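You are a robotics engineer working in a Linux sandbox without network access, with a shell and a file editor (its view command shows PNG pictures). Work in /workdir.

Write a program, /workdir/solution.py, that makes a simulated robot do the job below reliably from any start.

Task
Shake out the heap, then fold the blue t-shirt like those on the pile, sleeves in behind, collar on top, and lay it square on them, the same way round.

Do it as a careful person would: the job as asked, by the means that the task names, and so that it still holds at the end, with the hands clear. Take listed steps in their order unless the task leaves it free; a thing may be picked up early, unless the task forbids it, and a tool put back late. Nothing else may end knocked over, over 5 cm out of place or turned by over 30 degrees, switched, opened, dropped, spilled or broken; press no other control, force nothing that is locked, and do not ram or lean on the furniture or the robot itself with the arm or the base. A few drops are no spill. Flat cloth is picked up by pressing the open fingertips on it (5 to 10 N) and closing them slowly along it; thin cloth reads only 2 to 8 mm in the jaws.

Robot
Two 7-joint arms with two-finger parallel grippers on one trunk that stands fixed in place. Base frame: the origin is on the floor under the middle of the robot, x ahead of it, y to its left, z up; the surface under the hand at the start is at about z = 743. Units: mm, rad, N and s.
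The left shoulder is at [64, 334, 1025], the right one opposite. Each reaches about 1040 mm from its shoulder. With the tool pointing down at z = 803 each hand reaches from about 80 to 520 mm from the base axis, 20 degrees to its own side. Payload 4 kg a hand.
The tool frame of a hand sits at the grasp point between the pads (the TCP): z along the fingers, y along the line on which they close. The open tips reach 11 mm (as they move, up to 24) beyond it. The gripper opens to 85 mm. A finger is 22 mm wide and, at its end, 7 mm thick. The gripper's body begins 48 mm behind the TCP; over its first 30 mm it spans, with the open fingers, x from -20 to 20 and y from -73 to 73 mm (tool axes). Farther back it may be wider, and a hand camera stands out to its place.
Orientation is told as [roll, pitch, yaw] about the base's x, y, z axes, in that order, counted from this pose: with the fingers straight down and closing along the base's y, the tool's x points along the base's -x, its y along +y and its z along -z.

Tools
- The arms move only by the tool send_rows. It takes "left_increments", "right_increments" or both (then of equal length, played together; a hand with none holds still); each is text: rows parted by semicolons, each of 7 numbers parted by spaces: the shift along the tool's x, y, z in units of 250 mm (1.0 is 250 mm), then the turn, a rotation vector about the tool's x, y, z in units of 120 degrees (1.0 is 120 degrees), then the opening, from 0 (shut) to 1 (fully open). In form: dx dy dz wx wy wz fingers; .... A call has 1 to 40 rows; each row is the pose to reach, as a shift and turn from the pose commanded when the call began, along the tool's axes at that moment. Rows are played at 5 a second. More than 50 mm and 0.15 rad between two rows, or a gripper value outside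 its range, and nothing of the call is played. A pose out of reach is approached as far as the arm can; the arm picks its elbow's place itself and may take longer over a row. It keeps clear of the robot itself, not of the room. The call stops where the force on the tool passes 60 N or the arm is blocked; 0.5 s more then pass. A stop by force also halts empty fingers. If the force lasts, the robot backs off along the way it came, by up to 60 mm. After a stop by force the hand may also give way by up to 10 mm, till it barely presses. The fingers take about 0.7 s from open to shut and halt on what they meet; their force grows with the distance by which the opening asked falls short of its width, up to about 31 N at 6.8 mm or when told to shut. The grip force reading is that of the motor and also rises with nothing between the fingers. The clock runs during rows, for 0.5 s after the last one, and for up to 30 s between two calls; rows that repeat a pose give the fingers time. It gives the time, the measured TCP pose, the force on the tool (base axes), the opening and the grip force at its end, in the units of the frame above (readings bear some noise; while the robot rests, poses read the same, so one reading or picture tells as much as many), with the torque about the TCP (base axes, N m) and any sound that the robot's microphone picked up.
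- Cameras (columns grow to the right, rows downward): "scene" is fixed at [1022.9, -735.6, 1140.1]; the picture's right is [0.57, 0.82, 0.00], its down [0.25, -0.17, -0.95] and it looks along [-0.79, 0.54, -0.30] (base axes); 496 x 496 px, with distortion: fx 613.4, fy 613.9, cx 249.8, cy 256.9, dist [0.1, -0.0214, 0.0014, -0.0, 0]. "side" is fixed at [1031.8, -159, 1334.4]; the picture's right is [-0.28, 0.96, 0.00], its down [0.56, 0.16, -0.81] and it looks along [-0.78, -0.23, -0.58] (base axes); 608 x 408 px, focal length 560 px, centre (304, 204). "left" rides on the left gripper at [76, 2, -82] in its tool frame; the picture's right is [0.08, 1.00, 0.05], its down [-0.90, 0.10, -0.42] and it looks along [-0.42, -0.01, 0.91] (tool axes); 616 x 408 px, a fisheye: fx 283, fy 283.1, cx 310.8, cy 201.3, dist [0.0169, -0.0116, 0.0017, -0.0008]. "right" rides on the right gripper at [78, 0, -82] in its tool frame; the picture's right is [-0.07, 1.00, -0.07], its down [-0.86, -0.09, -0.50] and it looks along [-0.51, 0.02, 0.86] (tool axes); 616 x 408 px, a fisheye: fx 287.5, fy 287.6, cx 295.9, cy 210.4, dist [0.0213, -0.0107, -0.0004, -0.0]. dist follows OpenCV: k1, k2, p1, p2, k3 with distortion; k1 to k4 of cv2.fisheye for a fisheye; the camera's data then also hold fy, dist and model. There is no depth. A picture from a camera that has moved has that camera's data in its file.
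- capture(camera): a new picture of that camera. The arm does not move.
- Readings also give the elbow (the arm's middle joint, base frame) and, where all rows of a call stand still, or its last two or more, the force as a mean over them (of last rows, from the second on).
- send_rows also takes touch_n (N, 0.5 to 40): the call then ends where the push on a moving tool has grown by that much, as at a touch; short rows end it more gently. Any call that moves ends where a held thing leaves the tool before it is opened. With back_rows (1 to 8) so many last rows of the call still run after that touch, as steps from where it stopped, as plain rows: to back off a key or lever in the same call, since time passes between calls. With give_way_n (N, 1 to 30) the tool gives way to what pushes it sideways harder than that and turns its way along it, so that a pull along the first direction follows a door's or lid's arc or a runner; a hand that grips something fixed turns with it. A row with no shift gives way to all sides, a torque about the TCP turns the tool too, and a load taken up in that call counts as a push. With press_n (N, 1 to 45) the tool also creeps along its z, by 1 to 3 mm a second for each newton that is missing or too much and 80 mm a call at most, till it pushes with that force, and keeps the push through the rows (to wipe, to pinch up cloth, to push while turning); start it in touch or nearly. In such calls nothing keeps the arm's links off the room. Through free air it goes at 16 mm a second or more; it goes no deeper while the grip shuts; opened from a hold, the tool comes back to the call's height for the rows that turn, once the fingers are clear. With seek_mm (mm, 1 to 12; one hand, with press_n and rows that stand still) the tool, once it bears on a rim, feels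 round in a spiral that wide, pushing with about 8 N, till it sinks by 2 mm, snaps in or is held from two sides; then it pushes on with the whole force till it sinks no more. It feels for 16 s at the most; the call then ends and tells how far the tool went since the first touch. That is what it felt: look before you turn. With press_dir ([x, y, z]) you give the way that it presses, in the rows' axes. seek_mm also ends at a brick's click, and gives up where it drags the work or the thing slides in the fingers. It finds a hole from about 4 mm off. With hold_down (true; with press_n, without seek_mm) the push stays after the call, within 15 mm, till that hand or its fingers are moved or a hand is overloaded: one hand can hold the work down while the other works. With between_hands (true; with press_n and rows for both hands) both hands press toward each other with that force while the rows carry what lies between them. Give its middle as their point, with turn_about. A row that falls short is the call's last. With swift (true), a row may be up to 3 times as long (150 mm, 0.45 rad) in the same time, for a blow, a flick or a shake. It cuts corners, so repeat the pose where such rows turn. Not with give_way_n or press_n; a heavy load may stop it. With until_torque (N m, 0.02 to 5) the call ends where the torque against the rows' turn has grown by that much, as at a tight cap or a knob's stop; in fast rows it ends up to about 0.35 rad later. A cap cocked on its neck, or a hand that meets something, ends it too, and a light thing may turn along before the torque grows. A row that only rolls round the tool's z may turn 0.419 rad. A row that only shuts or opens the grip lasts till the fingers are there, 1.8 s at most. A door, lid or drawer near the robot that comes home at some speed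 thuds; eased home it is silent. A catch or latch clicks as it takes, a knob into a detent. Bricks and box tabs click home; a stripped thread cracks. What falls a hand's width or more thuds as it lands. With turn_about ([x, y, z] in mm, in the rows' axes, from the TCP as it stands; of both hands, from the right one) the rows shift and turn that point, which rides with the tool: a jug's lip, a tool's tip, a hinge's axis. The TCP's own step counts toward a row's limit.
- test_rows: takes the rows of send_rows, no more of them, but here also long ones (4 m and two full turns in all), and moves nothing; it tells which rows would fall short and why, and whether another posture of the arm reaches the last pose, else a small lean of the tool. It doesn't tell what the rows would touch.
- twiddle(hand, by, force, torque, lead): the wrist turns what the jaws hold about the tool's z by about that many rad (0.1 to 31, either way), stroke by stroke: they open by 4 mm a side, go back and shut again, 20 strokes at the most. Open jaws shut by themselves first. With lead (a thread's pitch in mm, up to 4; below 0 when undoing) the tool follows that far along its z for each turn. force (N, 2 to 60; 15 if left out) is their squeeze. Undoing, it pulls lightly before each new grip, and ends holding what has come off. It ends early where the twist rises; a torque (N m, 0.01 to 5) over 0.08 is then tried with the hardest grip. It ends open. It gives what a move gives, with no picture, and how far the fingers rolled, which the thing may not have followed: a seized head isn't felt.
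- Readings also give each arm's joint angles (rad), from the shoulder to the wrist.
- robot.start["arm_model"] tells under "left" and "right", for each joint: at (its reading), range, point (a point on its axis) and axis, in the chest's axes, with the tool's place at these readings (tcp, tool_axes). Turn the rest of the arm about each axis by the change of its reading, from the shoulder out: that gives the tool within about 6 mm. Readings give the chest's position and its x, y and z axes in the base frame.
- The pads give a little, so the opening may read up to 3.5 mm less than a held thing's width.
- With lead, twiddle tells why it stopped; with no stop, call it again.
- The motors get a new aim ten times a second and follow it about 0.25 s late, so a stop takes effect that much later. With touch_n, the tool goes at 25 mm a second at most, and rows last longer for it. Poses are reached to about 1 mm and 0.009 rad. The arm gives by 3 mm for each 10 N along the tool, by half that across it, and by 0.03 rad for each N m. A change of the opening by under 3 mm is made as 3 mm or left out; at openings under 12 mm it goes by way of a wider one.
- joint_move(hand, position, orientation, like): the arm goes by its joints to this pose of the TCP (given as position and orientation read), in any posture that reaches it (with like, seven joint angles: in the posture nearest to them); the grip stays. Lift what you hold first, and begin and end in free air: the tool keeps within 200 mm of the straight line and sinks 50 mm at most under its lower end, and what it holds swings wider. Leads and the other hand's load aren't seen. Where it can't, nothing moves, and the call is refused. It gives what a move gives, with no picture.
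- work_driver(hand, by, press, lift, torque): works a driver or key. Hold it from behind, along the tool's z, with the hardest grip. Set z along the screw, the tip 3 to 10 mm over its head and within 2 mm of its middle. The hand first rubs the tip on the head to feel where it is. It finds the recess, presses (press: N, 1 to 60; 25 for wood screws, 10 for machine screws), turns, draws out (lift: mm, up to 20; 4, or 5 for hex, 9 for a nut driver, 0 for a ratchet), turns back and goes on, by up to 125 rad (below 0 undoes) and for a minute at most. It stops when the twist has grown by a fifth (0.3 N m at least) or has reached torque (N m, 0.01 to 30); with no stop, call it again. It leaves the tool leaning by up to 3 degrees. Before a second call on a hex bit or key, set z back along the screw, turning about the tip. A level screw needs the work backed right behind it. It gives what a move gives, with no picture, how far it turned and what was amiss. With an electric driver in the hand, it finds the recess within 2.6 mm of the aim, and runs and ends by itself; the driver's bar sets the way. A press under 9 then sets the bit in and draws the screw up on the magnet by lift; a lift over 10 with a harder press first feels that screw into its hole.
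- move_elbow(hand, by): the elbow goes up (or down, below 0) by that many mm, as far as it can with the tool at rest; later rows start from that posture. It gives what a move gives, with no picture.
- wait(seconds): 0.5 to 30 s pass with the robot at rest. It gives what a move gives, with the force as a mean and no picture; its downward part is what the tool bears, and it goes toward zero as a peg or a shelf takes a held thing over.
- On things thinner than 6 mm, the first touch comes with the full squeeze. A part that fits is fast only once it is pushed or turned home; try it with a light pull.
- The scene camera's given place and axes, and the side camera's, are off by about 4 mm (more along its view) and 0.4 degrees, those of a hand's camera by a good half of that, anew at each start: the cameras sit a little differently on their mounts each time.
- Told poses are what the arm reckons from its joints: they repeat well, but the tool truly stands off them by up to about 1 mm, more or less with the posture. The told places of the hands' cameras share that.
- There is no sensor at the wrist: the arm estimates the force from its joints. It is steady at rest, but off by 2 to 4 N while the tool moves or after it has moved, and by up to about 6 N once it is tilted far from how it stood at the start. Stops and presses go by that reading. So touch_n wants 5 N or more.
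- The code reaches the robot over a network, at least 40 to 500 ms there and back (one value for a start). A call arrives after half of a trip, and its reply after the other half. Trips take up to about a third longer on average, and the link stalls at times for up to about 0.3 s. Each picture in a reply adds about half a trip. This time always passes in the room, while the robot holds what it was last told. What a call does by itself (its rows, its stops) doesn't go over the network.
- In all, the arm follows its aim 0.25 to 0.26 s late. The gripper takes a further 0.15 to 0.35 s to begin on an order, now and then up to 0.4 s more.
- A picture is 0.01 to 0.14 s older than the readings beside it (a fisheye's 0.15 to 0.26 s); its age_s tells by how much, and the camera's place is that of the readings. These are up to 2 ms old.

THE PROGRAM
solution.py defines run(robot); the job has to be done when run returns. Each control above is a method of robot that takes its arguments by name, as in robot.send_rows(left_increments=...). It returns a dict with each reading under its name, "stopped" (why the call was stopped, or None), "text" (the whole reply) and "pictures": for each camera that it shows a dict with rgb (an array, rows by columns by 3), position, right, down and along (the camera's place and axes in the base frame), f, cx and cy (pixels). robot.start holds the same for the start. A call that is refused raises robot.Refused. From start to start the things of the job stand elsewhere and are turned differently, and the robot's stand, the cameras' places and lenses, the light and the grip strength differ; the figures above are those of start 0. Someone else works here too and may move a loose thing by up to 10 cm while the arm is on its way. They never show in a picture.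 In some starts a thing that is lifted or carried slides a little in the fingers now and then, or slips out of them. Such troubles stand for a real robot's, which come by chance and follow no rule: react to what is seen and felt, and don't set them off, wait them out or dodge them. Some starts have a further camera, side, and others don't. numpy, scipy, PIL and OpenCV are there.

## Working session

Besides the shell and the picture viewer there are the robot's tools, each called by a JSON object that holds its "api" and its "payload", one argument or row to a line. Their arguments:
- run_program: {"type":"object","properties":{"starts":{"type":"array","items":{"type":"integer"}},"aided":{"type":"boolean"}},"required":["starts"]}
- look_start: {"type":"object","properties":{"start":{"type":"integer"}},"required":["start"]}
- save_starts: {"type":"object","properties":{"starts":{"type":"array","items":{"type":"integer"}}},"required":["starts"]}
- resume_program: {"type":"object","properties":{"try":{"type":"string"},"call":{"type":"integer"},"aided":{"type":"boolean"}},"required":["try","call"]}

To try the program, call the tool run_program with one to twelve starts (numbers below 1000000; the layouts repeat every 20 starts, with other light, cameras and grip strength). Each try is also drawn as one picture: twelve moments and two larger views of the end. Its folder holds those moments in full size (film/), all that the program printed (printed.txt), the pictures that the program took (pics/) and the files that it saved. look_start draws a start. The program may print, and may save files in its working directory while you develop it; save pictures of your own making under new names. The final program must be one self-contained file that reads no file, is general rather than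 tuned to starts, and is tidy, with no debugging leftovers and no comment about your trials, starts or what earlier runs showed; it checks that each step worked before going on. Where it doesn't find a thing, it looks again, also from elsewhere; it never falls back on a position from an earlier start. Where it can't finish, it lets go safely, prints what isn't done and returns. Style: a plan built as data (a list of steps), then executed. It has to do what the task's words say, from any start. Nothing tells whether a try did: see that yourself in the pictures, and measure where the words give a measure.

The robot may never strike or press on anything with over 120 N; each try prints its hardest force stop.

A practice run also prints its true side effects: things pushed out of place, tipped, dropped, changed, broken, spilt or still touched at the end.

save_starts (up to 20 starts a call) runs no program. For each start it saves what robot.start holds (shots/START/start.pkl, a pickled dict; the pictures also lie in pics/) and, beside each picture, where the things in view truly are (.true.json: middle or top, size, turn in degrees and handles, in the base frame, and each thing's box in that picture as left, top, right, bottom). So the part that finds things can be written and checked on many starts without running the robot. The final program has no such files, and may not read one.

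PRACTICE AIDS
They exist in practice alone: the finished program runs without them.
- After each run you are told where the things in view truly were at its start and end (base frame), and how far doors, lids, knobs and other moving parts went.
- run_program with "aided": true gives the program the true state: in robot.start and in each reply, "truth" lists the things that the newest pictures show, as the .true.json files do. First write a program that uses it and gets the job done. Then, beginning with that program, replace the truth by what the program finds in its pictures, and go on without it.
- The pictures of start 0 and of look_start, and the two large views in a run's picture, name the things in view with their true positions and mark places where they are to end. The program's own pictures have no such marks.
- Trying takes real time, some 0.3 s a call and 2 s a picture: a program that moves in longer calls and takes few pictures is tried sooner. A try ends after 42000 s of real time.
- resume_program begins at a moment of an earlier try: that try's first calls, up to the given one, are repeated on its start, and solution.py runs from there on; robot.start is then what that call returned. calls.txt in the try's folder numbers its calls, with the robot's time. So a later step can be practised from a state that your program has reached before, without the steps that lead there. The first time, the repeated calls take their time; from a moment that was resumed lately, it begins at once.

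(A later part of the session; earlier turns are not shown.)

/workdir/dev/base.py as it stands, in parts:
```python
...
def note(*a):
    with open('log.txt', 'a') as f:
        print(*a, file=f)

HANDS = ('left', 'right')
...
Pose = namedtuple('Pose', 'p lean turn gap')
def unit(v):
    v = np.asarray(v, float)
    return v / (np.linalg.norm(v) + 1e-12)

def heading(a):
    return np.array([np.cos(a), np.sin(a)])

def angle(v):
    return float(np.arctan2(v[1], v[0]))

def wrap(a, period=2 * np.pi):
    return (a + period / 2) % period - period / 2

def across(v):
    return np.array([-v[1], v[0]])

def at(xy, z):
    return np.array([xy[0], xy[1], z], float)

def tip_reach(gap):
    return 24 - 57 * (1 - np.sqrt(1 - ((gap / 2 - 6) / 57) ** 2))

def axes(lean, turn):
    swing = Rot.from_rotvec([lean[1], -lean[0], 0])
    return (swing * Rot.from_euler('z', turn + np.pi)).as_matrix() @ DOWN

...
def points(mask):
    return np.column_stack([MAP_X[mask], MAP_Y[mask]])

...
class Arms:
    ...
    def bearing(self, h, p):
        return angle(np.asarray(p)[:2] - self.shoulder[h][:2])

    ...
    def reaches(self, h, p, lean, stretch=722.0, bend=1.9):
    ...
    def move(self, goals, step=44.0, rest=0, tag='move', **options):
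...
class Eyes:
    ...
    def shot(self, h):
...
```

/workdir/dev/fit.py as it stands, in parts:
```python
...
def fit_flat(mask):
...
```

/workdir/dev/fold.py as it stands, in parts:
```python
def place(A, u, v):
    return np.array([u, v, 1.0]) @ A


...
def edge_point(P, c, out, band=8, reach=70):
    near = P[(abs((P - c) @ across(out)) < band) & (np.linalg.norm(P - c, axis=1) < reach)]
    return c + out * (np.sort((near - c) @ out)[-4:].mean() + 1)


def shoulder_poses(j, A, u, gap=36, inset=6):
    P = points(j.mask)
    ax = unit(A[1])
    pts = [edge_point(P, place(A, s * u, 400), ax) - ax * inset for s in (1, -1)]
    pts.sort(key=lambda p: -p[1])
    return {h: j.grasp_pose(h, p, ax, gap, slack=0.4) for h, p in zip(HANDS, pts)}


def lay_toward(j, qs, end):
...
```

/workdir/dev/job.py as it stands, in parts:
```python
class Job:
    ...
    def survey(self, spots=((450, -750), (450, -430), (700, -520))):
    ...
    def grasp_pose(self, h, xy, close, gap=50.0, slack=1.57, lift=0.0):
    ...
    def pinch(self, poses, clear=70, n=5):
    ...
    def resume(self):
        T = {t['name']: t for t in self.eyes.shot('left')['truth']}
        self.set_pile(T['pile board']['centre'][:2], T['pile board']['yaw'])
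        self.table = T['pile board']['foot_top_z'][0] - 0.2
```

```bash
cd /workdir; cat dev/job.py dev/fit.py
```

```text
class Job:
    def __init__(self, robot):
        self.arms = Arms(robot); self.eyes = Eyes(self.arms); self.robot = robot
        self.table = 743.0
        self.k = 0

    def park(self):
        return self.arms.easy('left', [430, 60, self.table + 330], gap=FULL, least=0.3)

    def survey(self, spots=((450, -750), (450, -430), (700, -520))):
        a = self.arms
        cams = []
        for s in spots:
            p = at(s, self.table + 340)
            p[:2] -= heading(a.bearing('right', p)) * 55
            a.move({'right': a.easy('right', p, gap=FULL, least=0.25), 'left': self.park()}, rest=1, tag='look')
            cams.append(self.eyes.shot('right'))
        col, seen = mosaic(cams, self.table + 6)
        m = cloth_mask(col)
        lab, n = ndimage.label(m & (MAP_X > 220))
        best = None
        for i in range(1, n + 1):
            P = points(lab == i)
            if np.linalg.norm(P.mean(0) - self.pile) > 130 and (best is None or len(P) > best.sum()):
                best = lab == i
        self.k += 1
        im = np.clip(col * 150, 0, 255).astype('u1') * seen[..., None].astype('u1')
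        t = self.eyes.truth
        if t:
            note('truth', self.k, t['own_corners'], t['neck'], t['lies_open'], t['top_z'], 'area', best.sum() * 4)
            for nm, c in zip(['H', 'h', 's', 'S', 'N'], t['own_corners'] + [t['neck']]):
                q = tuple(int(v) for v in to_cell(c[:2])); cv2.circle(im, q, 2, (255, 0, 0), -1); cv2.putText(im, nm, q, 0, 0.5, (255, 0, 0))
        cv2.imwrite(f'map{self.k:02d}.png', im[..., ::-1])
        pickle.dump((cams, self.table), open(f'map{self.k:02d}.pkl', 'wb'))
        self.col = col
        return best

    def clear_of_pile(self, q):
        R = axes(q.lean, q.turn)
        u = heading(self.pile_dir)
        for back, rx, ry in ((-15, 12, q.gap / 2 + 10), (20, 14, q.gap / 2 + 22), (50, 22, q.gap / 2 + 35), (85, 40, 66), (120, 46, 48), (160, 48, 48), (200, 48, 48)):
            t = np.arange(12) * np.pi / 6
            P = q.p - back * R[:, 2] + np.outer(np.cos(t) * rx, R[:, 0]) + np.outer(np.sin(t) * ry, R[:, 1])
            d = P[:, :2] - self.pile
            if np.any((abs(d @ u) < 130) & (abs(d @ across(u)) < 110) & (P[:, 2] < self.table + 56)) or np.any((abs(d @ u) < 143) & (abs(d @ across(u)) < 118) & (P[:, 2] < self.table + 12)):
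                return False
        return True

    def grasp_pose(self, h, xy, close, gap=50.0, slack=1.57, lift=0.0):
        a = self.arms
        b = a.bearing(h, xy)
        want = b + wrap(angle(close) + np.pi / 2 - b, np.pi)
        best = None
        for off in np.arange(-slack, slack + 0.01, slack / 8) if slack else [0]:
            turn = b + wrap(want + off - b, np.pi)
            for tilt in np.arange(0, 1.03, 0.03):
                lean = heading(turn) * tilt
                p = at(xy, self.table + lift + 11 * np.sin(tilt)) - axes(lean, turn)[:, 2] * tip_reach(gap)
                if a.reaches(h, p, lean):
                    q = Pose(p, lean, turn, gap)
                    cost = off ** 2 + tilt ** 2
                    if (best is None or cost < best[0]) and self.clear_of_pile(q):
                        best = cost, q
                    break

    def pinch(self, poses, clear=70, n=5):
        a = self.arms
        a.move({h: [q._replace(p=q.p + UP * clear), q._replace(p=q.p + UP * 35)] for h, q in poses.items()}, rest=2, tag='over')
        for h in poses:
            a.sync(h, a.pose[h].gap)
        paths = {}
        for h, q in poses.items():
            z = axes(q.lean, q.turn)[:, 2]
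            paths[h] = [q._replace(p=q.p + UP * d) for d in (14, 4, 0)]
            for i, g in enumerate(list(np.linspace(q.gap, 0, n + 1)[1:]) + [0]):
                paths[h].append(q._replace(gap=g, turn=q.turn + 0.008 * (1 - i % 2), p=q.p - z * (tip_reach(g) - tip_reach(q.gap))))
        a.play(paths, tag='pinch')

    def let_go(self, hands):
        a = self.arms
        a.move({h: [a.pose[h]._replace(gap=55), a.pose[h]._replace(gap=55, p=a.pose[h].p + UP * 110)] for h in hands}, tag='drop')

    def trail(self):
        a = self.arms
        h = 'right'
        q = a.pose[h]
        y0 = self.free - 70
        a.move({h: [q._replace(p=q.p + UP * 100), a.easy(h, [500, y0 - 40, self.table + 590], least=0.7)]}, tag='lift')
        q = a.pose[h]
        a.play({h: [q._replace(p=q.p + UP * d) for d in (-70, 0, -70, 0, -70)]}, swift=True, tag='shake')
        a.move({h: [a.easy(h, [500, y0, self.table + 490], least=0.7), a.easy(h, [500, y0 - 500, self.table + 60], least=0.2)]}, tag='lay')
        self.let_go([h])

    def spread(self, qs):
        a = self.arms
        self.pinch(qs)
        d = a.pose['left'].p[:2] - a.pose['right'].p[:2]
        width = np.linalg.norm(d)
        turns = {h: a.pose[h].turn + wrap(np.pi / 2 - angle(d)) for h in HANDS}
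        def both(x, z, w):
            yl = self.free - 50
            return {h: a.easy(h, [x, y, self.table + z], turn=turns[h]) for h, y in zip(HANDS, (yl, yl - w))}
        top = both(560, 480, width - 15)
        a.move({h: [a.easy(h, a.pose[h].p + UP * 150, turn=a.pose[h].turn), top[h]] for h in HANDS}, tag='lift2')
        a.move({'right': both(560, 480, 540)['right']}, step=8, touch_n=5, tag='stretch')
        width = a.pose['left'].p[1] - a.pose['right'].p[1] - 12
        note('width', width)
        a.play({h: [both(560, 480 + dz, width)[h] for dz in (-60, 0, -60, 0, -30)] for h in HANDS}, swift=True, tag='shake')
        self.eyes.shot('scene'); self.eyes.shot('right')
        way = [both(770, 420, width), both(600, 220, width), both(410, 45, width)]
        a.move({h: [w[h] for w in way] for h in HANDS}, tag='lay2')
        self.let_go(HANDS)

    def tip_pose(self, h, P, tip):
        near = P[np.linalg.norm(P - tip, axis=1) < 45]
        d = unit(near.mean(0) - tip)
        return self.grasp_pose(h, tip + d * 20, across(d))

    def begin(self):
        a = self.arms
        T = {t['name']: t for t in self.robot.start['truth']}
        self.set_pile(T['pile board']['centre'][:2], T['pile board']['yaw'])
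        a.move({'left': self.park(), 'right': a.easy('right', [480, -720, 800], gap=0)})
        a.move({'right': a.easy('right', [480, -720, 730], gap=0)}, step=4, touch_n=6, tag='touch')
        self.table = a.last['right_position'][2] - 24
        note('table', self.table, T['pile board']['foot_top_z'])

    def set_pile(self, c, yaw):
        self.pile = np.array(c, float)
        self.pile_dir = np.radians(yaw + 90)
        self.free = self.pile[1] - 140 * abs(np.sin(self.pile_dir)) - 115 * np.cos(self.pile_dir)

    def resume(self):
        T = {t['name']: t for t in self.eyes.shot('left')['truth']}
        self.set_pile(T['pile board']['centre'][:2], T['pile board']['yaw'])
        self.table = T['pile board']['foot_top_z'][0] - 0.2
HALF = np.array([(150, 0), (154, 255), (198, 240), (247, 325), (138, 393), (66, 420), (55, 435), (25, 424)], float)
OUTLINE = np.vstack([HALF, HALF[::-1] * (-1, 1)])


def resample(poly, step):
    ring = np.vstack([poly, poly[:1]])
    s = np.r_[0, np.cumsum(np.linalg.norm(np.diff(ring, axis=0), axis=1))]
    t = np.arange(0, s[-1], step)
    return np.column_stack([np.interp(t, s, ring[:, 0]), np.interp(t, s, ring[:, 1])])


def contour(mask):
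    c = max(cv2.findContours(mask.astype('u1'), cv2.RETR_EXTERNAL, cv2.CHAIN_APPROX_NONE)[0], key=len)[:, 0]
    return ndimage.gaussian_filter1d(to_world(c), 1.0, axis=0, mode='wrap')


def fit_flat(mask):
    from scipy.spatial import cKDTree
    edge = contour(mask)
    tree = cKDTree(edge)
    model = resample(OUTLINE, 10)
    weight = np.where(abs(model[:, 0]) > 156, 0.2, 1.0)
    X = np.column_stack([model, np.ones(len(model))])
    best = None
    for a in np.arange(0, 6.28, 0.5):
        ax = heading(a)
        A = np.vstack([-across(ax), ax, points(mask).mean(0) - 225 * ax])
        for it in range(40):
            d, i = tree.query(X @ A)
            w = weight / (1 + (d / max(5, 40 - 2 * it)) ** 2)
            if it < 25:
                mm, me = w @ model / w.sum(), w @ edge[i] / w.sum()
                M = (model - mm).T @ ((edge[i] - me) * w[:, None])
                u = heading(np.arctan2(M[0, 1] - M[1, 0], M[0, 0] + M[1, 1]))
                R = np.vstack([u, across(u)])
                A = np.vstack([R, me - mm @ R])
            else:
                A = np.linalg.lstsq(X * w[:, None] ** .5, edge[i] * w[:, None] ** .5, rcond=None)[0]
        cost = weight @ np.minimum(d, 30) / weight.sum()
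        if best is None or cost < best[0]:
            best = cost, A
    return best
```

```bash
cd /workdir; cat dev/fold.py dev/e3.py dev/e4.py dev/e6.py dev/mk.sh dev/lg.sh
```

```text
def place(A, u, v):
    return np.array([u, v, 1.0]) @ A


def fold_over(j, p, target, close, gap=36, roll_in=0.6):
    a = j.arms; h = 'right'
    q = j.grasp_pose(h, p, close, gap, slack=0.5)
    j.pinch({h: q})
    j.eyes.shot(h)
    q = a.pose[h]
    d = unit(target - p); r = np.linalg.norm(target - p) / 2
    dturn = -2 * wrap(q.turn + np.pi / 2 - angle(d), np.pi)
    path = []
    n = max(5, int(r / 16))
    for t in np.arange(1, n + 1) / n:
        xy = p + d * r * (1 - np.cos(np.pi * t))
        z = j.table + 0.65 * r * np.sin(np.pi * t) + t * 16
        lean = q.lean - d * roll_in * t
        turn = q.turn + dturn * t
        while True:
            pos = at(xy, z) - axes(lean, turn)[:, 2] * 24
            if a.reaches(h, pos, lean) or np.linalg.norm(lean) > 1.1: break
            lean = lean + heading(a.bearing(h, pos)) * 0.02
        path.append(Pose(pos, lean, turn, 0))
    a.move({h: path}, tag='fold')
    j.eyes.shot(h); j.eyes.shot('side')
    q = a.pose[h]._replace(gap=30)
    a.move({h: [q, q._replace(p=q.p + at(d * 30, 8)), q._replace(p=q.p + at(d * 40, 80))]}, tag='off')


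def lay_away(j, qs):
    a = j.arms
    j.pinch(qs)
    d = a.pose['left'].p[:2] - a.pose['right'].p[:2]
    width = np.linalg.norm(d)
    turns = {h: a.pose[h].turn + wrap(np.pi / 2 - angle(d)) for h in HANDS}
    def both(x, z, w):
        yl = j.free - 70
        return {h: a.easy(h, [x, y, j.table + z], turn=turns[h]) for h, y in zip(HANDS, (yl, yl - w))}
    way = [both(470, 250, width), both(420, 490, width), both(290, 470, width)]
    a.move({h: [w[h] for w in way] for h in HANDS}, tag='lift2')
    j.eyes.shot('scene'); j.eyes.shot('side')
    way = [both(520, 220, width), both(730, 45, width)]
    a.move({h: [w[h] for w in way] for h in HANDS}, tag='lay2')
    j.let_go(HANDS)


def side_folds(j, A):
    for side in (1, -1):
        lat = unit(A[0]) * side
        sl = unit(place(A, side * 247, 325) - place(A, side * 138, 393))
        P = points(j.mask)
        c = place(A, side * 236, 305)
        near = P[(abs((P - c) @ across(sl)) < 10) & (np.linalg.norm(P - c, axis=1) < 90)]
        e = near[np.argmax(near @ sl)]
        p = e - sl * 6
        u = (p - place(A, 0, 300)) @ lat
        fold_over(j, p, p - lat * 2 * (u - 92), sl, gap=40)
        P = points(j.survey())
        c = place(A, side * 150, 0)
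        near = P[np.linalg.norm(P - c, axis=1) < 70]
        e = near[np.argmax(near @ (lat - unit(A[1])))]
        p = e + unit(A[1]) * 18 - lat * 4
        fold_over(j, p, place(A, side * 40, 18), lat)
        j.mask = j.survey()


def edge_point(P, c, out, band=8, reach=70):
    near = P[(abs((P - c) @ across(out)) < band) & (np.linalg.norm(P - c, axis=1) < reach)]
    return c + out * (np.sort((near - c) @ out)[-4:].mean() + 1)


def shoulder_poses(j, A, u, gap=36, inset=6):
    P = points(j.mask)
    ax = unit(A[1])
    pts = [edge_point(P, place(A, s * u, 400), ax) - ax * inset for s in (1, -1)]
    pts.sort(key=lambda p: -p[1])
    return {h: j.grasp_pose(h, p, ax, gap, slack=0.4) for h, p in zip(HANDS, pts)}


def lay_toward(j, qs, end):
    a = j.arms
    j.pinch(qs)
    j.eyes.shot('right')
    d = a.pose['left'].p[:2] - a.pose['right'].p[:2]
    width = np.linalg.norm(d) + 8
    turns = {h: a.pose[h].turn + wrap(np.pi / 2 - angle(d)) for h in HANDS}
    def both(x, z, w):
        yl = j.free - 100
        return {h: a.easy(h, [x, y, j.table + z], turn=turns[h]) for h, y in zip(HANDS, (yl, yl - w))}
    way = [both(500, 200, width), both(end + 350, 470, width), both(end + 460, 450, width)]
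    a.move({h: [w[h] for w in way] for h in HANDS}, tag='lift2')
    j.eyes.shot('scene'); j.eyes.shot('side')
    way = [both(end + 230, 210, width), both(end + 30, 50, width), both(end, 34, width)]
    a.move({h: [w[h] for w in way] for h in HANDS}, tag='lay2')
    j.let_go(HANDS)
def run(robot):
    j = Job(robot); a = j.arms
    j.begin()
    m = j.survey()
    P = points(m); c = P.mean(0)
    tip = P[np.argmax(np.linalg.norm(P - c, axis=1))]
    j.pinch({'right': j.tip_pose('right', P, tip) or j.tip_pose('right', P, P[np.argmin(P[:, 1])])})
    j.trail()
    for k in range(3):
        P = points(j.survey())
        t = j.eyes.truth
        if t['lies_open'] > 0.93:
            return
        hull = cv2.convexHull(P.astype('f4'))[:, 0].astype(float)
        C = np.array(t['own_corners'])[:, :2]
        snap = [hull[np.argmin(np.linalg.norm(hull - c, axis=1))] for c in C]
        ok = [np.linalg.norm(s - c) < 25 for s, c in zip(snap, C)]
        pairs = [(snap[u], snap[v], (u, v)) for u, v in ((2, 3), (0, 1), (1, 2), (3, 0)) if ok[u] and ok[v] and np.linalg.norm(C[u] - C[v]) > 170 and k > 0]
        D = np.linalg.norm(hull[:, None] - hull, axis=-1)
        u, v = np.unravel_index(D.argmax(), D.shape)
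        pairs.append((hull[u], hull[v], 'far'))
        for p, q, name in pairs:
            if np.linalg.norm(p - [62, 332]) > np.linalg.norm(q - [62, 332]):
                p, q = q, p
            qs = {'left': j.tip_pose('left', P, p), 'right': j.tip_pose('right', P, q)}
            print('pair', name, p, q, [v is not None for v in qs.values()])
            if all(qs.values()):
                j.spread(qs)
                break
        else:
            j.pinch({'right': j.tip_pose('right', P, q)})
            j.trail()
    j.survey()
def run(robot):
    j = Job(robot); a = j.arms
    j.resume()
    m = j.survey(); P = points(m)
    t = j.eyes.truth
    C = np.array(t['own_corners'])[:, :2]
    lay_away(j, {'left': j.tip_pose('left', P, C[0]), 'right': j.tip_pose('right', P, C[1])})
    j.mask = j.survey()
    cost, A = fit_flat(j.mask); note('fit', cost, A.round(2).tolist())
def run(robot):
    j = Job(robot); a = j.arms
    j.resume()
    j.mask = j.survey()
    cost, A = fit_flat(j.mask); note('fit', cost, A.round(2).tolist())
    lay_toward(j, shoulder_poses(j, A, 122), 310)
    j.mask = j.survey()
    cost, A = fit_flat(j.mask); note('fit', cost, A.round(2).tolist())
    side_folds(j, A)
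cd /workdir; cat dev/base.py dev/job.py dev/fit.py dev/fold.py dev/$1.py > solution.py; rm -f /tmp/fk/log.txt; python3 dev/fake.py $2
grep -v '^look' /workdir/runs/$1/log.txt | sed 's/l:\[4[23][0-9], [56][0-9], [^r]*r:/r:/; s/real=/R/; s/\.0\b//g; s/, /,/g' | cut -c1-190
```

```bash
cd /workdir; cat dev/fake.py dev/zoom.py dev/maps.py dev/mont.py; ls runs/006_start0 runs/010_start11; cat shots/0/pics/*right*.true.json | head -80
```

```text
"""Kinematic stand-in for the robot: checks row limits and catches crashes before a real run."""
import pickle, json, numpy as np, sys, os, importlib.util
from scipy.spatial.transform import Rotation as Rot
D=np.diag([-1.,1,-1])
class Fake:
    class Refused(Exception): pass
    def __init__(s,n=0):
        s.start=pickle.load(open(f'/workdir/shots/{n}/start.pkl','rb'))
        s.start['truth']=json.load(open(f'/workdir/shots/{n}/pics/000_left.true.json'))['things']
        s.cur=dict(s.start)
    def send_rows(s,swift=False,touch_n=None,**kw):
        s.cur=dict(s.cur); s.cur['stopped']=None
        for h in ('left','right'):
            t=kw.get(h+'_increments')
            if not t: continue
            rows=np.array([[float(v) for v in r.split()] for r in t.split(';')]); assert len(rows)<=40
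            p0=np.array(s.cur[h+'_position']); R0=Rot.from_euler('xyz',s.cur[h+'_orientation']).as_matrix()@D
            p,R=p0,R0
            for r in rows:
                q=p0+R0@r[:3]*250; Q=R0@Rot.from_rotvec(r[3:6]*np.radians(120)).as_matrix()
                k=3 if swift else 1
                assert np.linalg.norm(q-p)<=50*k and Rot.from_matrix(R.T@Q).magnitude()<=0.15*k,(h,np.linalg.norm(q-p),Rot.from_matrix(R.T@Q).magnitude())
                p,R=q,Q
                if touch_n and p[2]<767: s.cur['stopped']='the force on the tool changed by as much as was asked'; break
            s.cur[h+'_position']=list(p); s.cur[h+'_orientation']=list(Rot.from_matrix(R@D).as_euler('xyz')); s.cur[h+'_gripper_width']=round(max(4,r[6]*85),1)
        s.cur['clock']+=len(rows)*.2+.7
        return s.cur
    def capture(s,camera): return s.cur
    def wait(s,seconds): return s.cur
if __name__=='__main__':
    sp=importlib.util.spec_from_file_location('sol','/workdir/solution.py'); m=importlib.util.module_from_spec(sp); sp.loader.exec_module(m)
    if len(sys.argv)>1:
        cams,table=pickle.load(open(sys.argv[1],'rb'))[:2]; real=m.mosaic; m.mosaic=lambda c,z: real(cams,table+6)
        n=int(sys.argv[1].split('start')[1].split('/')[0])%20
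    else: n=0
    os.makedirs('/tmp/fk',exist_ok=True); os.chdir('/tmp/fk'); m.run(Fake(n))
import sys, pickle, numpy as np, cv2
sys.path.insert(0,'/workdir/dev')
import base
from mont import mont
def hi(f,cx,cy,r=280,cell=1.0):
    cams,table=pickle.load(open(f,'rb'))[:2]
    base.MAP_X,base.MAP_Y=np.meshgrid(np.arange(cx+r,cx-r,-cell),np.arange(cy+r,cy-r,-cell),indexing='ij')
    col,seen=base.mosaic(cams,table+6)
    return np.clip(col*150,0,255).astype('u1')[...,::-1].copy()
if __name__=='__main__':
    ims=[]
    for f in sys.argv[1:]:
        t=[t for t in pickle.load(open(f,'rb'))[0][-1]['truth'] if t['name']=='blue t-shirt'][0]
        ims.append(hi(f,*t['centre'][:2])); print(f,t['centre'])
    mont(ims,'/workdir/dev/o.png',3,560,560)
import sys, glob, cv2, numpy as np
sys.path.insert(0,'/workdir/dev')
from mont import mont
from scipy import ndimage
cols=int(sys.argv[1]); sc=float(sys.argv[2]); r=int(sys.argv[3])
ims=[]
for f in sys.argv[4:]:
    im=cv2.imread(f)
    m=(im[...,0].astype(int)>1.7*im[...,2]+10); m[:,:215]=0; m[450:]=0
    lab,n=ndimage.label(m); k=np.argmax(np.bincount(lab.ravel())[1:])+1
    ys,xs=np.nonzero(lab==k); cy,cx=(ys.min()+ys.max())//2,(xs.min()+xs.max())//2
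    im=np.pad(im,((r,r),(r,r),(0,0)))[cy:cy+2*r,cx:cx+2*r].copy()
    im=cv2.resize(im,None,fx=sc,fy=sc,interpolation=cv2.INTER_AREA if sc<1 else cv2.INTER_CUBIC)
    cv2.putText(im,f.replace('runs/','').replace('.png','').replace('start',''),(3,12),0,0.4,(0,0,200),1); ims.append(im)
mont(ims,'/workdir/dev/o.png',cols,ims[0].shape[1],ims[0].shape[0])
import sys, cv2, numpy as np, glob, os
def mont(files, out, cols=3, w=616, h=408):
    ims=[]
    for f in files:
        im=cv2.imread(f) if isinstance(f,str) else f
        s=min(w/im.shape[1],h/im.shape[0]); im=cv2.resize(im,None,fx=s,fy=s,interpolation=cv2.INTER_AREA if s<1 else cv2.INTER_CUBIC)[:h,:w]
        c=np.zeros((h,w,3),np.uint8); c[:im.shape[0],:im.shape[1]]=im
        if isinstance(f,str): cv2.putText(c,os.path.basename(f)[:-4],(3,14),0,0.5,(0,0,255),1)
        ims.append(c)
    while len(ims)%cols: ims.append(ims[0]*0)
    cv2.imwrite(out,np.vstack([np.hstack(ims[i:i+cols]) for i in range(0,len(ims),cols)]))
if __name__=='__main__':
    cols,w,h=map(int,sys.argv[1:4]); mont(sys.argv[4:],'dev/o.png',cols,w,h)
runs/006_start0:
calls.txt
film
film.png
map01.pkl
map01.png
map02.pkl
map02.png
map03.pkl
map03.png
map04.pkl
map04.png
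map05.pkl
map05.png
pics
printed.txt
solution.py

runs/010_start11:
calls.txt
film
film.png
log.txt
map01.pkl
map01.png
map02.pkl
map02.png
map03.pkl
map03.png
map04.pkl
map04.png
map05.pkl
map05.png
map06.pkl
map06.png
pics
printed.txt
solution.py
{"time_s": 0.0, "things": [{"name": "blue t-shirt", "centre": [583.0, -373.0, 770.0], "corners": [[499.0, -279.0, 750.0], [535.0, -460.0, 780.0], [630.0, -483.0, 755.0], [646.0, -280.0, 753.0]], "top_z": 816.0, "own_corners": [[632.0, -416.0, 744.0], [644.0, -325.0, 744.0], [629.0, -288.0, 744.0], [587.0, -466.0, 744.0]], "lies_open": 0.2, "neck": [503.0, -310.0, 744.0], "box": [349, 103, 492, 248]}, {"name": "folded blue t-shirt", "centre": [521.0, -49.0, 782.0], "size": [189.0, 229.0, 21.0], "yaw": -111.0, "tilt": 0, "foot_top_z": [771.0, 792.0], "box": [514, 50, 620, 208]}, {"name": "folded blue t-shirt", "centre": [527.0, -47.0, 761.0], "size": [189.0, 229.0, 21.0], "yaw": -113.0, "tilt": 0, "foot_top_z": [748.0, 773.0], "box": [507, 52, 594, 205]}, {"name": "pile board", "centre": [525.0, -48.0, 747.0], "size": [230.0, 280.0, 8.0], "yaw": -112.0, "tilt": 0, "foot_top_z": [743.0, 751.0], "box": [474, 15, 619, 222]}]}
```

View /workdir/start0/pics/000_left.png

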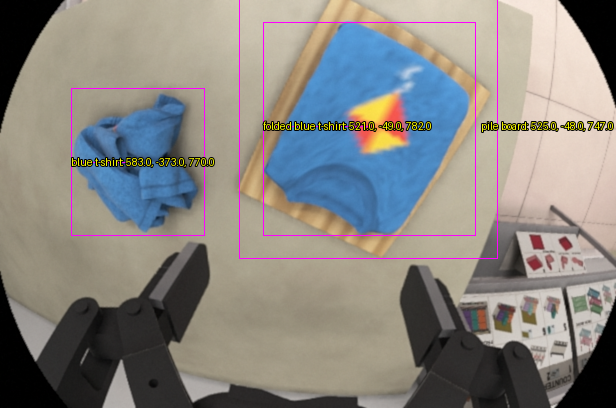

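```bash
cd /workdir; python3 dev/zoom.py runs/010_start11/map0[1-6].pkl; sh dev/lg.sh 010_start11 | head -60; tail -3 runs/010_start11/calls.txt | cut -c1-200
```

```text
runs/010_start11/map01.pkl [580.0, -481.0, 745.0]
runs/010_start11/map02.pkl [469.0, -510.0, 743.0]
runs/010_start11/map03.pkl [471.0, -534.0, 745.0]
runs/010_start11/map04.pkl [473.0, -534.0, 745.0]
runs/010_start11/map05.pkl [476.0, -492.0, 748.0]
runs/010_start11/map06.pkl [478.0, -493.0, 748.0]
truth 1 [[737,-349,751],[719,-623,769],[458,-700,745],[473,-361,755]] [383,-457,749] 0.82 781 area 122836
fit 4.181731086310203 [[0.06,0.97],[-0.9,0.07],[771.84,-490.61]]
over     t=217.7 R9 l:[423,-340,796] e[-0.9,1.1,-1.9] F[-0.5,0.2,-0.2] w36.4 r:[413,-583,796] e[1.4,-0.5,-0.1] F[-1.4,-2,0.4] w36 
pinch    t=220.7 R24 l:[424,-341,767] e[0.2,-0.5,2.5] F[0.1,-1.3,3.7] w2.1 r:[413,-583,765] e[1.3,-0.9,2.6] F[1.4,0.3,6.6] w2.4 
lift2    t=224.9 R51 l:[770,-379,1190] e[0,2.2,0.8] F[-1.4,0,-0.3] w2.1 r:[771,-632,1190] e[0.6,-1.1,0.8] F[0.4,-0.6,0.9] w2.4 
lay2     t=229.8 R81 l:[310,-381,773] e[-0.2,-0,0.3] F[-0.8,-2.8,1.8] w2.1 r:[310,-631,773] e[0,0.2,0.1] F[2.1,-0.2,1.4] w2.4 
drop     t=232.8 R90 l:[310,-381,884] e[-0.2,0.5,0.7] F[-1.6,0.1,-0.8] w55.3 r:[310,-631,882] e[-0.5,-0.2,-0.5] F[1.3,-0.2,0.4] w54.9 
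truth 2 [[703,-379,763],[684,-664,761],[356,-743,748],[381,-268,749]] [272,-499,742] 0.95 763 area 144736
fit 1.765266660484414 [[0.06,1.01],[-0.99,0.06],[697.7,-519.54]]
over     t=247.1 R99 r:[400,-266,796] e[1.4,-0.9,0] F[1.7,-0.1,0.6] w39.9 
pinch    t=249.5 R112 r:[399,-264,765] e[0,0.4,2.6] F[-0.9,-2.5,6.1] w2.1 
fold     t=253.3 R140 r:[381,-567,775] e[-0.3,0.3,0.2] F[2.3,0.5,1] w2.1 
off      t=255.9 R157 r:[379,-608,855] e[-0.4,0.1,0.6] F[1.2,0.1,0.8] w30.1 
truth 3 [[711,-421,745],[684,-663,761],[353,-739,751],[382,-558,759]] [275,-491,739] 0.75 768 area 113760
over     t=267.9 R166 r:[693,-401,797] e[-0.5,-0.3,0.9] F[2.3,0.4,0.2] w36.4 
pinch    t=270.3 R179 r:[694,-401,766] e[0.5,-0.4,3.7] F[0.9,-1,5.5] w3.5 
fold     t=272.9 R201 r:[680,-491,775] e[0.4,0.8,0.2] F[2,0.1,2.3] w3.5 
off      t=275.2 R215 r:[674,-531,855] e[0.3,0.4,0.4] F[1.1,-0.2,0.4] w29.7 
truth 4 [[698,-484,746],[690,-656,760],[354,-739,750],[388,-557,759]] [275,-492,738] 0.74 768 area 109616
over     t=287.6 R225 r:[379,-733,795] e[-0.1,0,-1.2] F[1.5,-0.1,0.7] w40.2 
pinch    t=290 R239 r:[380,-733,765] e[0.8,-0.1,2.7] F[1.3,0.4,5.3] w2.1 
fold     t=294 R269 r:[395,-441,774] e[-0.8,0.2,-0.3] F[0.6,-2.7,0.3] w2.1 
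off      t=296.3 R286 r:[397,-401,855] e[-1.3,0.5,0.6] F[1.7,-1.2,-0.8] w30.1 
truth 5 [[697,-482,745],[652,-617,757],[394,-396,766],[402,-536,757]] [275,-495,739] 0.49 771 area 71944
over     t=307.4 R300 r:[634,-615,797] e[-0.2,0.4,0.1] F[1.1,0.1,0.3] w36 
pinch    t=309.8 R313 r:[635,-614,765] e[0.4,0.5,2.7] F[1.1,0.9,5.7] w2.4 
fold     t=312.9 R334 r:[685,-548,775] e[0.1,0.2,-0] F[1.5,-1.5,0.7] w2.4 
off      t=315.8 R346 r:[704,-520,812] e[-5.5,-4.1,-42.9] F[-0.5,-1.8,-0.6] w30.4 
   off by right 43 [-0.065,1.496,-0.19,0.038,0.724,1.864,-1.107]
truth 6 [[697,-481,745],[697,-562,753],[395,-397,765],[404,-536,756]] [275,-495,739] 0.49 770 area 72596
156 322.2 s capture
157 324.7 s send_rows
158 324.8 s capture
```

View /workdir/dev/o.png

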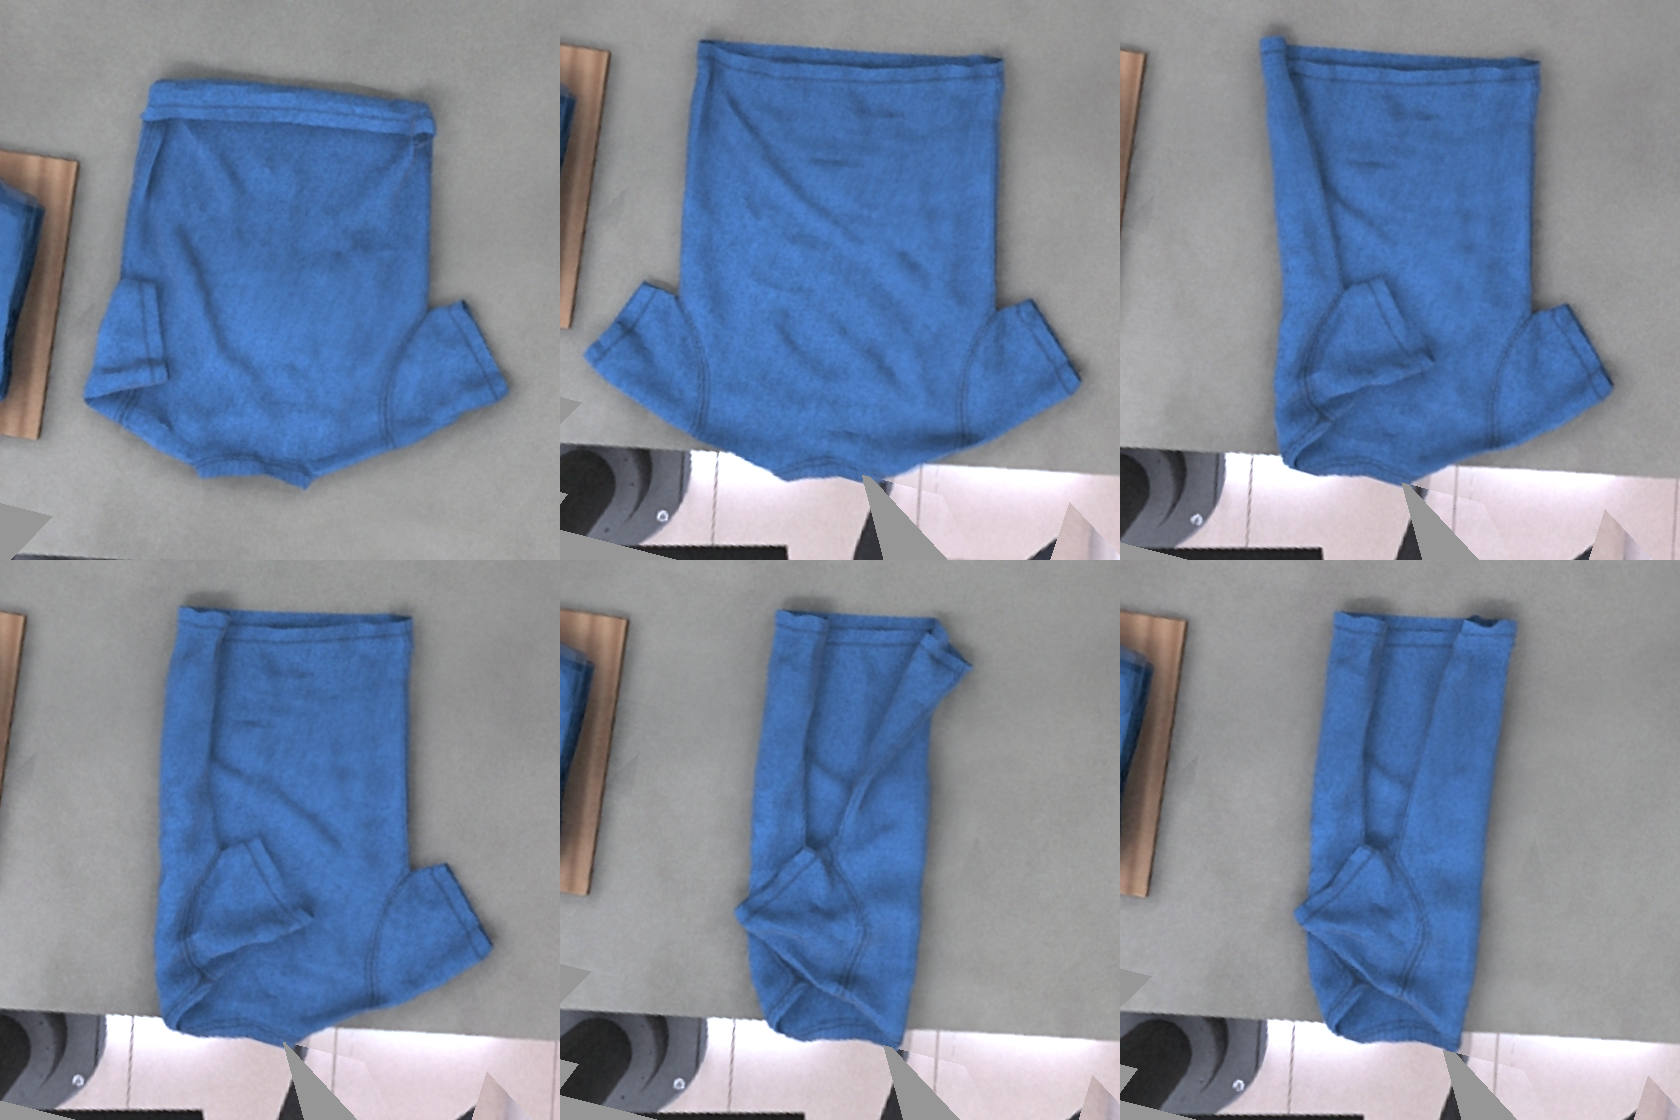

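```bash
cd /workdir; python3 -c "
import pickle
s=pickle.load(open('shots/0/start.pkl','rb'))
print(s['arm_model']['left']['range'] if 'range' in s['arm_model']['left'] else s['arm_model']['left'])
print(s['arm_model']['right']['range'] if 'range' in s['arm_model']['right'] else '')
"
cat > dev/e7.py <<'EOF'
def tips_at(a, h, tip, turn, lean=(0, 0), gap=0.0):
    lean = np.array(lean, float)
    while True:
        p = tip - axes(lean, turn)[:, 2] * tip_reach(gap)
        if a.reaches(h, p, lean, 716) or np.linalg.norm(lean) > 1.8:
            return Pose(p, lean, turn, gap)
        lean = lean + heading(a.bearing(h, tip)) * 0.02


def tips_of(q):
    return q.p + axes(q.lean, q.turn)[:, 2] * tip_reach(q.gap)


def fold_over(j, e, out, line, lat, height, gap=38, inset=6, roll_in=0.6):
    a = j.arms; h = 'right'
    p = e - out * inset
    m = p - out * gap / 2
    target = m - lat * (2 * (m - line) @ lat - 6)
    j.pinch({h: j.grasp_pose(h, p, out, gap, slack=0.5)})
    q = a.pose[h]
    r = np.linalg.norm(target - m) / 2
    dturn = -2 * wrap(q.turn + np.pi / 2 - angle(lat), np.pi)
    path = []
    n = max(5, int(r / 16))
    for t in np.arange(1, n + 1) / n:
        xy = m + (target - m) * (1 - np.cos(np.pi * t)) / 2 + (p - m) * (1 - t) ** 3
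        path.append(tips_at(a, h, at(xy, j.table + 0.8 * r * np.sin(np.pi * t) + t * height), q.turn + dturn * t, q.lean + lat * roll_in * t))
    a.move({h: path}, tag='fold')
    j.eyes.shot(h)
    q = a.pose[h]
    tip = tips_of(q)
    a.move({h: [tips_at(a, h, tip + at(-lat * s, z), q.turn, q.lean, 30) for s, z in ((0, 0), (20, 18), (35, 70))]}, tag='off')


def side_folds(j, A):
    for side, height in ((1, 22), (-1, 30)):
        lat = unit(A[0]) * side
        line = place(A, 0, 200) + lat * 94
        sl = unit(place(A, side * 247, 325) - place(A, side * 138, 393))
        fold_over(j, edge_point(points(j.mask), place(A, side * 237, 308), sl, reach=90), sl, line, lat, height)
        P = points(j.survey())
        near = P[np.linalg.norm(P - place(A, side * 150, 0), axis=1) < 90]
        e = near[np.argmax(near @ (lat - unit(A[1]) * 0.3))]
        fold_over(j, e + unit(A[1]) * 18, lat, line - lat * (150 - (e - place(A, 0, 0)) @ lat) / 2, lat, 16, gap=34, inset=3)
        j.mask = j.survey()


def onto_pile(j, A):
    a = j.arms
    P = points(j.mask)
    ax = unit(A[1]); lat = across(ax)
    o = place(A, 0, 0)
    band = P[abs((P - o) @ ax - 350) < 15] @ lat
    mid = o + ax * 405
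    mid = mid + lat * ((band.min() + band.max()) / 2 - mid @ lat)
    gap, inset = 46, 10
    pts = sorted((edge_point(P, mid + lat * s * 72, ax) - ax * inset for s in (1, -1)), key=lambda p: -p[1])
    qs = {h: j.grasp_pose(h, p, ax, gap, slack=0.2) for h, p in zip(HANDS, pts)}
    note('strip', band.max() - band.min(), pts, qs)
    j.pinch(qs)
    j.eyes.shot('right')
    hang = np.mean([(p - o) @ ax for p in pts]) - gap / 2
    T = [t for t in j.eyes.shot('left')['truth'] if t['name'] == 'folded blue t-shirt']
    u = heading(j.pile_dir)
    turn = wrap(angle(u) - angle(-ax))
    top = j.table + 49
    def both(s, z, gap=0.0):
        return {h: tips_at(a, h, at(j.pile + u * s + across(u) * k * 73, top + z), qs[h].turn + turn, -across(u) * k * 0.25, gap) for h, k in zip(HANDS, (1, -1))}
    def go(way, **kw):
        a.move({h: [w[h] for w in way] for h in HANDS}, **kw)
    lift = [{h: tips_at(a, h, at(p - ax * s, j.table + z), qs[h].turn, qs[h].lean) for h, p in zip(HANDS, pts)} for s, z in ((40, 100), (180, 330), (220, hang + 90))]
    go(lift + [both(80, hang + 30)], step=30, rest=6, tag='carry')
    for c in ('scene', 'side', 'right', 'left'):
        j.eyes.shot(c)
    go([both(76, hang + 5), both(-118, hang - 187)], step=25, tag='down')
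    for c in ('side', 'right'):
        j.eyes.shot(c)
    go([both(-90, hang - 192), both(hang - 318, 38)], step=25, tag='over')
    for c in ('side', 'right'):
        j.eyes.shot(c)
    go([both(hang - 318, 38, 24), both(hang - 270, 40, 24), both(hang - 270, 120, 24)], step=25, tag='off')
    j.survey(((450, -430), j.pile - (0, 150), j.pile))


def run(robot):
    j = Job(robot); a = j.arms
    j.resume()
    j.mask = j.survey()
    cost, A = fit_flat(j.mask); note('fit', cost, A.round(2).tolist())
    lay_toward(j, shoulder_poses(j, A, 122), 385)
    j.mask = j.survey()
    cost, A = fit_flat(j.mask); note('fit', cost, A.round(2).tolist())
    side_folds(j, A)
    onto_pile(j, A)
EOF
sed -i "s/'area', best.sum() \* 4)/'area', best is not None and best.sum() * 4)/" dev/job.py
sh dev/mk.sh e7 runs/010_start11/map01.pkl; tail -12 /tmp/fk/log.txt | cut -c1-250
```

```text
[[-3.05433, 3.05433], [-2.19911, 2.19911], [-3.05433, 3.05433], [0.03491, 2.53073], [-3.05433, 3.05433], [-2.04204, 2.04204], [-3.05433, 3.05433]]
[[-3.05433, 3.05433], [-2.19911, 2.19911], [-3.05433, 3.05433], [0.03491, 2.53073], [-3.05433, 3.05433], [-2.04204, 2.04204], [-3.05433, 3.05433]]
truth 6 [[473.0, -428.0, 741.0], [516.0, -509.0, 741.0], [550.0, -530.0, 740.0], [481.0, -361.0, 740.0]] [640.0, -439.0, 741.0] 0.2 812.0 area 122836
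strip 329.02730877242226 [array([ 406.2962316 , -387.45290841]), array([ 396.10004639, -531.09339171])] {'left': Pose(p=array([ 406.44476928, -381.7452192 ,  762.36441192]), lean=array([-0.00702414, -0.26990862]), turn=np.float64(-1.596814590129592),
over     t=103.8 real=2 l:[406, -382, 797] e[-0.0, 0.0, 0.0] F[0.0, 0.0, 0.0] w46.0 r:[396, -531, 795] e[-0.0, -0.0, 0.0] F[0.0, 0.0, 0.0] w46.0 
pinch    t=106.3 real=2 l:[406, -381, 765] e[0.0, -0.0, -0.0] F[0.0, 0.0, 0.0] w4 r:[396, -531, 762] e[0.0, 0.0, 0.0] F[0.0, 0.0, 0.0] w4 
carry    t=113.8 real=2 l:[656, -76, 1187] e[0.0, -0.0, 0.0] F[0.0, 0.0, 0.0] w4 r:[639, -238, 1189] e[0.0, 0.0, -0.0] F[0.0, 0.0, 0.0] w4 
down     t=116.9 real=2 l:[467, -53, 973] e[0.0, -0.0, 0.0] F[0.0, 0.0, 0.0] w4 r:[445, -210, 973] e[0.0, 0.0, -0.0] F[0.0, 0.0, 0.0] w4 
over     t=119.4 real=2 l:[615, -74, 849] e[0.0, -0.0, 0.0] F[0.0, 0.0, 0.0] w4 r:[593, -230, 849] e[0.0, 0.0, -0.0] F[0.0, 0.0, 0.0] w4 
off      t=121.5 real=2 l:[661, -80, 931] e[0.0, -0.0, 0.0] F[0.0, 0.0, 0.0] w24.0 r:[640, -237, 931] e[0.0, 0.0, -0.0] F[0.0, 0.0, 0.0] w24.0 
look     t=124.8 real=2 l:[430, 60, 1069] e[0.0, 0.0, 0.0] F[0.0, 0.0, 0.0] w85.0 r:[397, -417, 1079] e[0.0, 0.0, -0.0] F[0.0, 0.0, 0.0] w85.0 
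look     t=126.5 real=2 l:[430, 60, 1069] e[0.0, 0.0, 0.0] F[0.0, 0.0, 0.0] w85.0 r:[518, -302, 1079] e[0.0, 0.0, -0.0] F[0.0, 0.0, 0.0] w85.0 
look     t=128.2 real=2 l:[430, 60, 1069] e[0.0, 0.0, 0.0] F[0.0, 0.0, 0.0] w85.0 r:[521, -167, 1079] e[0.0, 0.0, -0.0] F[0.0, 0.0, 0.0] w85.0 
truth 7 [[473.0, -428.0, 741.0], [516.0, -509.0, 741.0], [550.0, -530.0, 740.0], [481.0, -361.0, 740.0]] [640.0, -439.0, 741.0] 0.2 812.0 area 122836
```

```bash
cd /workdir; python3 - <<'EOF'
s=open('dev/fold.py').read()
s=s.replace("both(end + 350, 470, width), both(end + 460, 450, width)","both(660, 470, width), both(770, 450, width)").replace("both(end + 230, 210, width), both(end + 30, 50, width)","both(570, 210, width), both(end + 40, 50, width)")
open('dev/fold.py','w').write(s)
EOF
sh dev/mk.sh e7 runs/010_start11/map01.pkl; grep -c . /tmp/fk/log.txt; grep 'out of' /tmp/fk/log.txt
```

```text
58
```

{"api": "resume_program", "payload": {
  "try": "007_start11",
  "call": 85,
  "aided": true
}}

```text
start 11: the program ran to its end; ended at 359 s after 87 calls; force stops 0; side effects: none; picture: runs/011_start11/film.png
truly, at the start (base frame, mm): blue t-shirt middle [538.0, -435.0, 767.0], its own corners (two of the hem, then the upper outer ends) [[473.0, -428.0, 741.0], [516.0, -509.0, 741.0], [550.0, -530.0, 740.0], [481.0, -361.0, 740.0]], the middle of its top edge [640.0, -439.0, 741.0], 20% lying open; folded blue t-shirt middle [568.0, -150.0, 778.0], turned -97.0 degrees; folded blue t-shirt middle [576.0, -153.0, 757.0], turned -99.0 degrees; pile board middle [573.0, -148.0, 743.0], turned -98.0 degrees
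truly, at the end (base frame, mm): blue t-shirt middle [576.0, -150.0, 805.0], its own corners (two of the hem, then the upper outer ends) [[735.0, -90.0, 762.0], [665.0, -245.0, 769.0], [524.0, -246.0, 802.0], [521.0, -142.0, 798.0]], the middle of its top edge [664.0, -165.0, 818.0], 27% lying open; folded blue t-shirt middle [568.0, -150.0, 778.0], turned -97.0 degrees; folded blue t-shirt middle [576.0, -153.0, 757.0], turned -99.0 degrees; pile board middle [573.0, -148.0, 743.0], turned -98.0 degrees
```

```bash
cd /workdir; python3 dev/zoom.py runs/011_start11/map0[2-7].pkl; sh dev/lg.sh 011_start11 | tail -32 | cut -c1-170; ls runs/011_start11/pics | grep png | tail -14
```

```text
runs/011_start11/map02.pkl [544.0, -512.0, 743.0]
runs/011_start11/map03.pkl [546.0, -534.0, 745.0]
runs/011_start11/map04.pkl [547.0, -534.0, 746.0]
runs/011_start11/map05.pkl [549.0, -511.0, 748.0]
runs/011_start11/map06.pkl [550.0, -510.0, 748.0]
runs/011_start11/map07.pkl [576.0, -150.0, 805.0]
lay2     t=230.3 R86 l:[385,-381,772] e[0.4,-0,-1] F[0.8,0,1.5] w2.1 r:[386,-630,772] e[1,0.2,-0.4] F[0.9,-1.1,1.1] w2.4 
drop     t=233.3 R94 l:[385,-380,881] e[-0.3,0.9,-2.1] F[-1.4,-0.2,1.3] w55.3 r:[385,-632,882] e[0.4,-1.3,-0.3] F[2.6,0.6,0] w54.9 
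truth 2 [[780,-369,753],[757,-668,757],[433,-744,751],[456,-272,744]] [350,-500,750] 0.94 760 area 142140
fit 1.9987736212096558 [[0.07,1.01],[-0.98,0.05],[769.3,-517.82]]
over     t=246.9 R103 r:[478,-275,797] e[0.6,-1,0.3] F[2.2,-1.1,0.8] w38.5 
pinch    t=249.3 R114 r:[478,-274,765] e[0.1,-0.1,2.5] F[0.2,-2,5.3] w2.8 
fold     t=254.9 R153 r:[450,-529,781] e[0.3,-0,0.7] F[2.1,0.6,2.6] w2.8 
off      t=257.1 R167 r:[448,-564,852] e[-0,0.2,1.6] F[2.2,-0.4,0.8] w29.7 
truth 3 [[783,-429,753],[757,-668,757],[432,-743,752],[458,-541,765]] [348,-496,748] 0.76 778 area 114020
over     t=269.1 R178 r:[766,-399,798] e[-0.2,1.5,1.1] F[1.6,-0.3,0.4] w34.3 
pinch    t=271.6 R191 r:[767,-403,767] e[1.2,-2.9,4.1] F[1.8,-2.5,6] w3.5 
fold     t=273.3 R210 r:[757,-474,775] e[-0.3,-0.5,1] F[2.6,0.2,1.4] w3.1 
off      t=275.8 R227 r:[754,-509,845] e[0.4,-0.5,0.9] F[2.4,0.1,0.9] w30.4 
truth 4 [[775,-466,745],[761,-664,757],[432,-743,752],[460,-541,764]] [348,-497,748] 0.75 777 area 112384
over     t=287.5 R236 r:[449,-741,798] e[-1.2,-0.7,2.2] F[1.4,-0.3,0.8] w38.5 
pinch    t=289.9 R250 r:[452,-740,765] e[1.4,0.5,2.8] F[0.6,0.5,6.7] w1.8 
fold     t=293.4 R277 r:[461,-457,788] e[0.7,-0.6,-0] F[0.1,-1.5,1] w1.8 
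off      t=295.8 R291 r:[464,-422,858] e[1,-0.2,0.2] F[1.1,-2.6,-1.4] w29.7 
truth 5 [[775,-466,745],[736,-669,751],[446,-460,769],[461,-546,756]] [350,-506,744] 0.57 775 area 84784
over     t=308.1 R301 r:[718,-666,796] e[0.9,-0.3,-1.3] F[0.7,0.4,0.4] w33.9 
pinch    t=310.6 R314 r:[717,-666,765] e[0.4,-0.2,2.3] F[-0.1,-0.1,4.4] w2.4 
fold     t=312.4 R329 r:[724,-574,775] e[0,-0.4,0.8] F[0,-1.6,-0.3] w2.1 
off      t=314.7 R342 r:[726,-538,845] e[-0.2,0.4,0.8] F[0.3,-2.4,-1.4] w30.1 
truth 6 [[776,-466,745],[747,-574,751],[450,-460,770],[462,-546,756]] [350,-506,744] 0.55 777 area 80728
strip 181.0628537226085 [array([ 373.2400808 ,-431.35769596]),array([ 366.67981662,-575.20919392])] {'left': Pose(p=array([ 373.61180887,-423.8261232 , 762.70871357]),lea
over     t=329.1 R355 l:[374,-423,797] e[0.2,0.7,-0.9] F[-0.2,-2.1,0.2] w45.5 r:[366,-575,796] e[-0.3,0.2,0.5] F[1.1,-1.1,-0.2] w45.5 
pinch    t=332.1 R379 l:[375,-424,767] e[0.9,-1,2.6] F[0.3,-0.8,4] w3.5 r:[369,-576,767] e[2.3,-0.5,4.7] F[2,0.3,11.6] w3.5 
carry    t=341.1 R449 l:[656,-76,1214] e[1.2,-0.9,0.2] F[-1,-0.9,0.1] w3.5 r:[639,-237,1215] e[1.4,0.9,-2.2] F[2.2,0,-0.2] w3.1 
down     t=345.2 R485 l:[468,-55,1001] e[0.7,-1.1,0.8] F[0.7,0.6,0.9] w3.5 r:[446,-210,999] e[0.5,0.2,-1.3] F[2.5,0.3,2.1] w3.1 
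over     t=348.5 R521 l:[643,-79,849] e[0.8,-0.7,0.5] F[0.9,-1.1,-0.8] w3.5 r:[620,-234,847] e[-0,0.7,-1.9] F[0.6,0.1,1] w3.1 
off      t=351.5 R549 l:[688,-84,930] e[1,-1.3,0.1] F[0.8,0.5,-0.5] w23.4 r:[668,-241,929] e[0.5,0.3,-2.1] F[0.8,-1.2,-0.7] w24.5 
truth 7 [[735,-90,762],[665,-245,769],[524,-246,802],[521,-142,798]] [664,-165,818] 0.27 847 area False
186_right.png
189_right.png
190_left.png
193_scene.png
194_side.png
195_right.png
196_left.png
198_side.png
199_right.png
201_side.png
202_right.png
205_right.png
207_right.png
209_right.png
```

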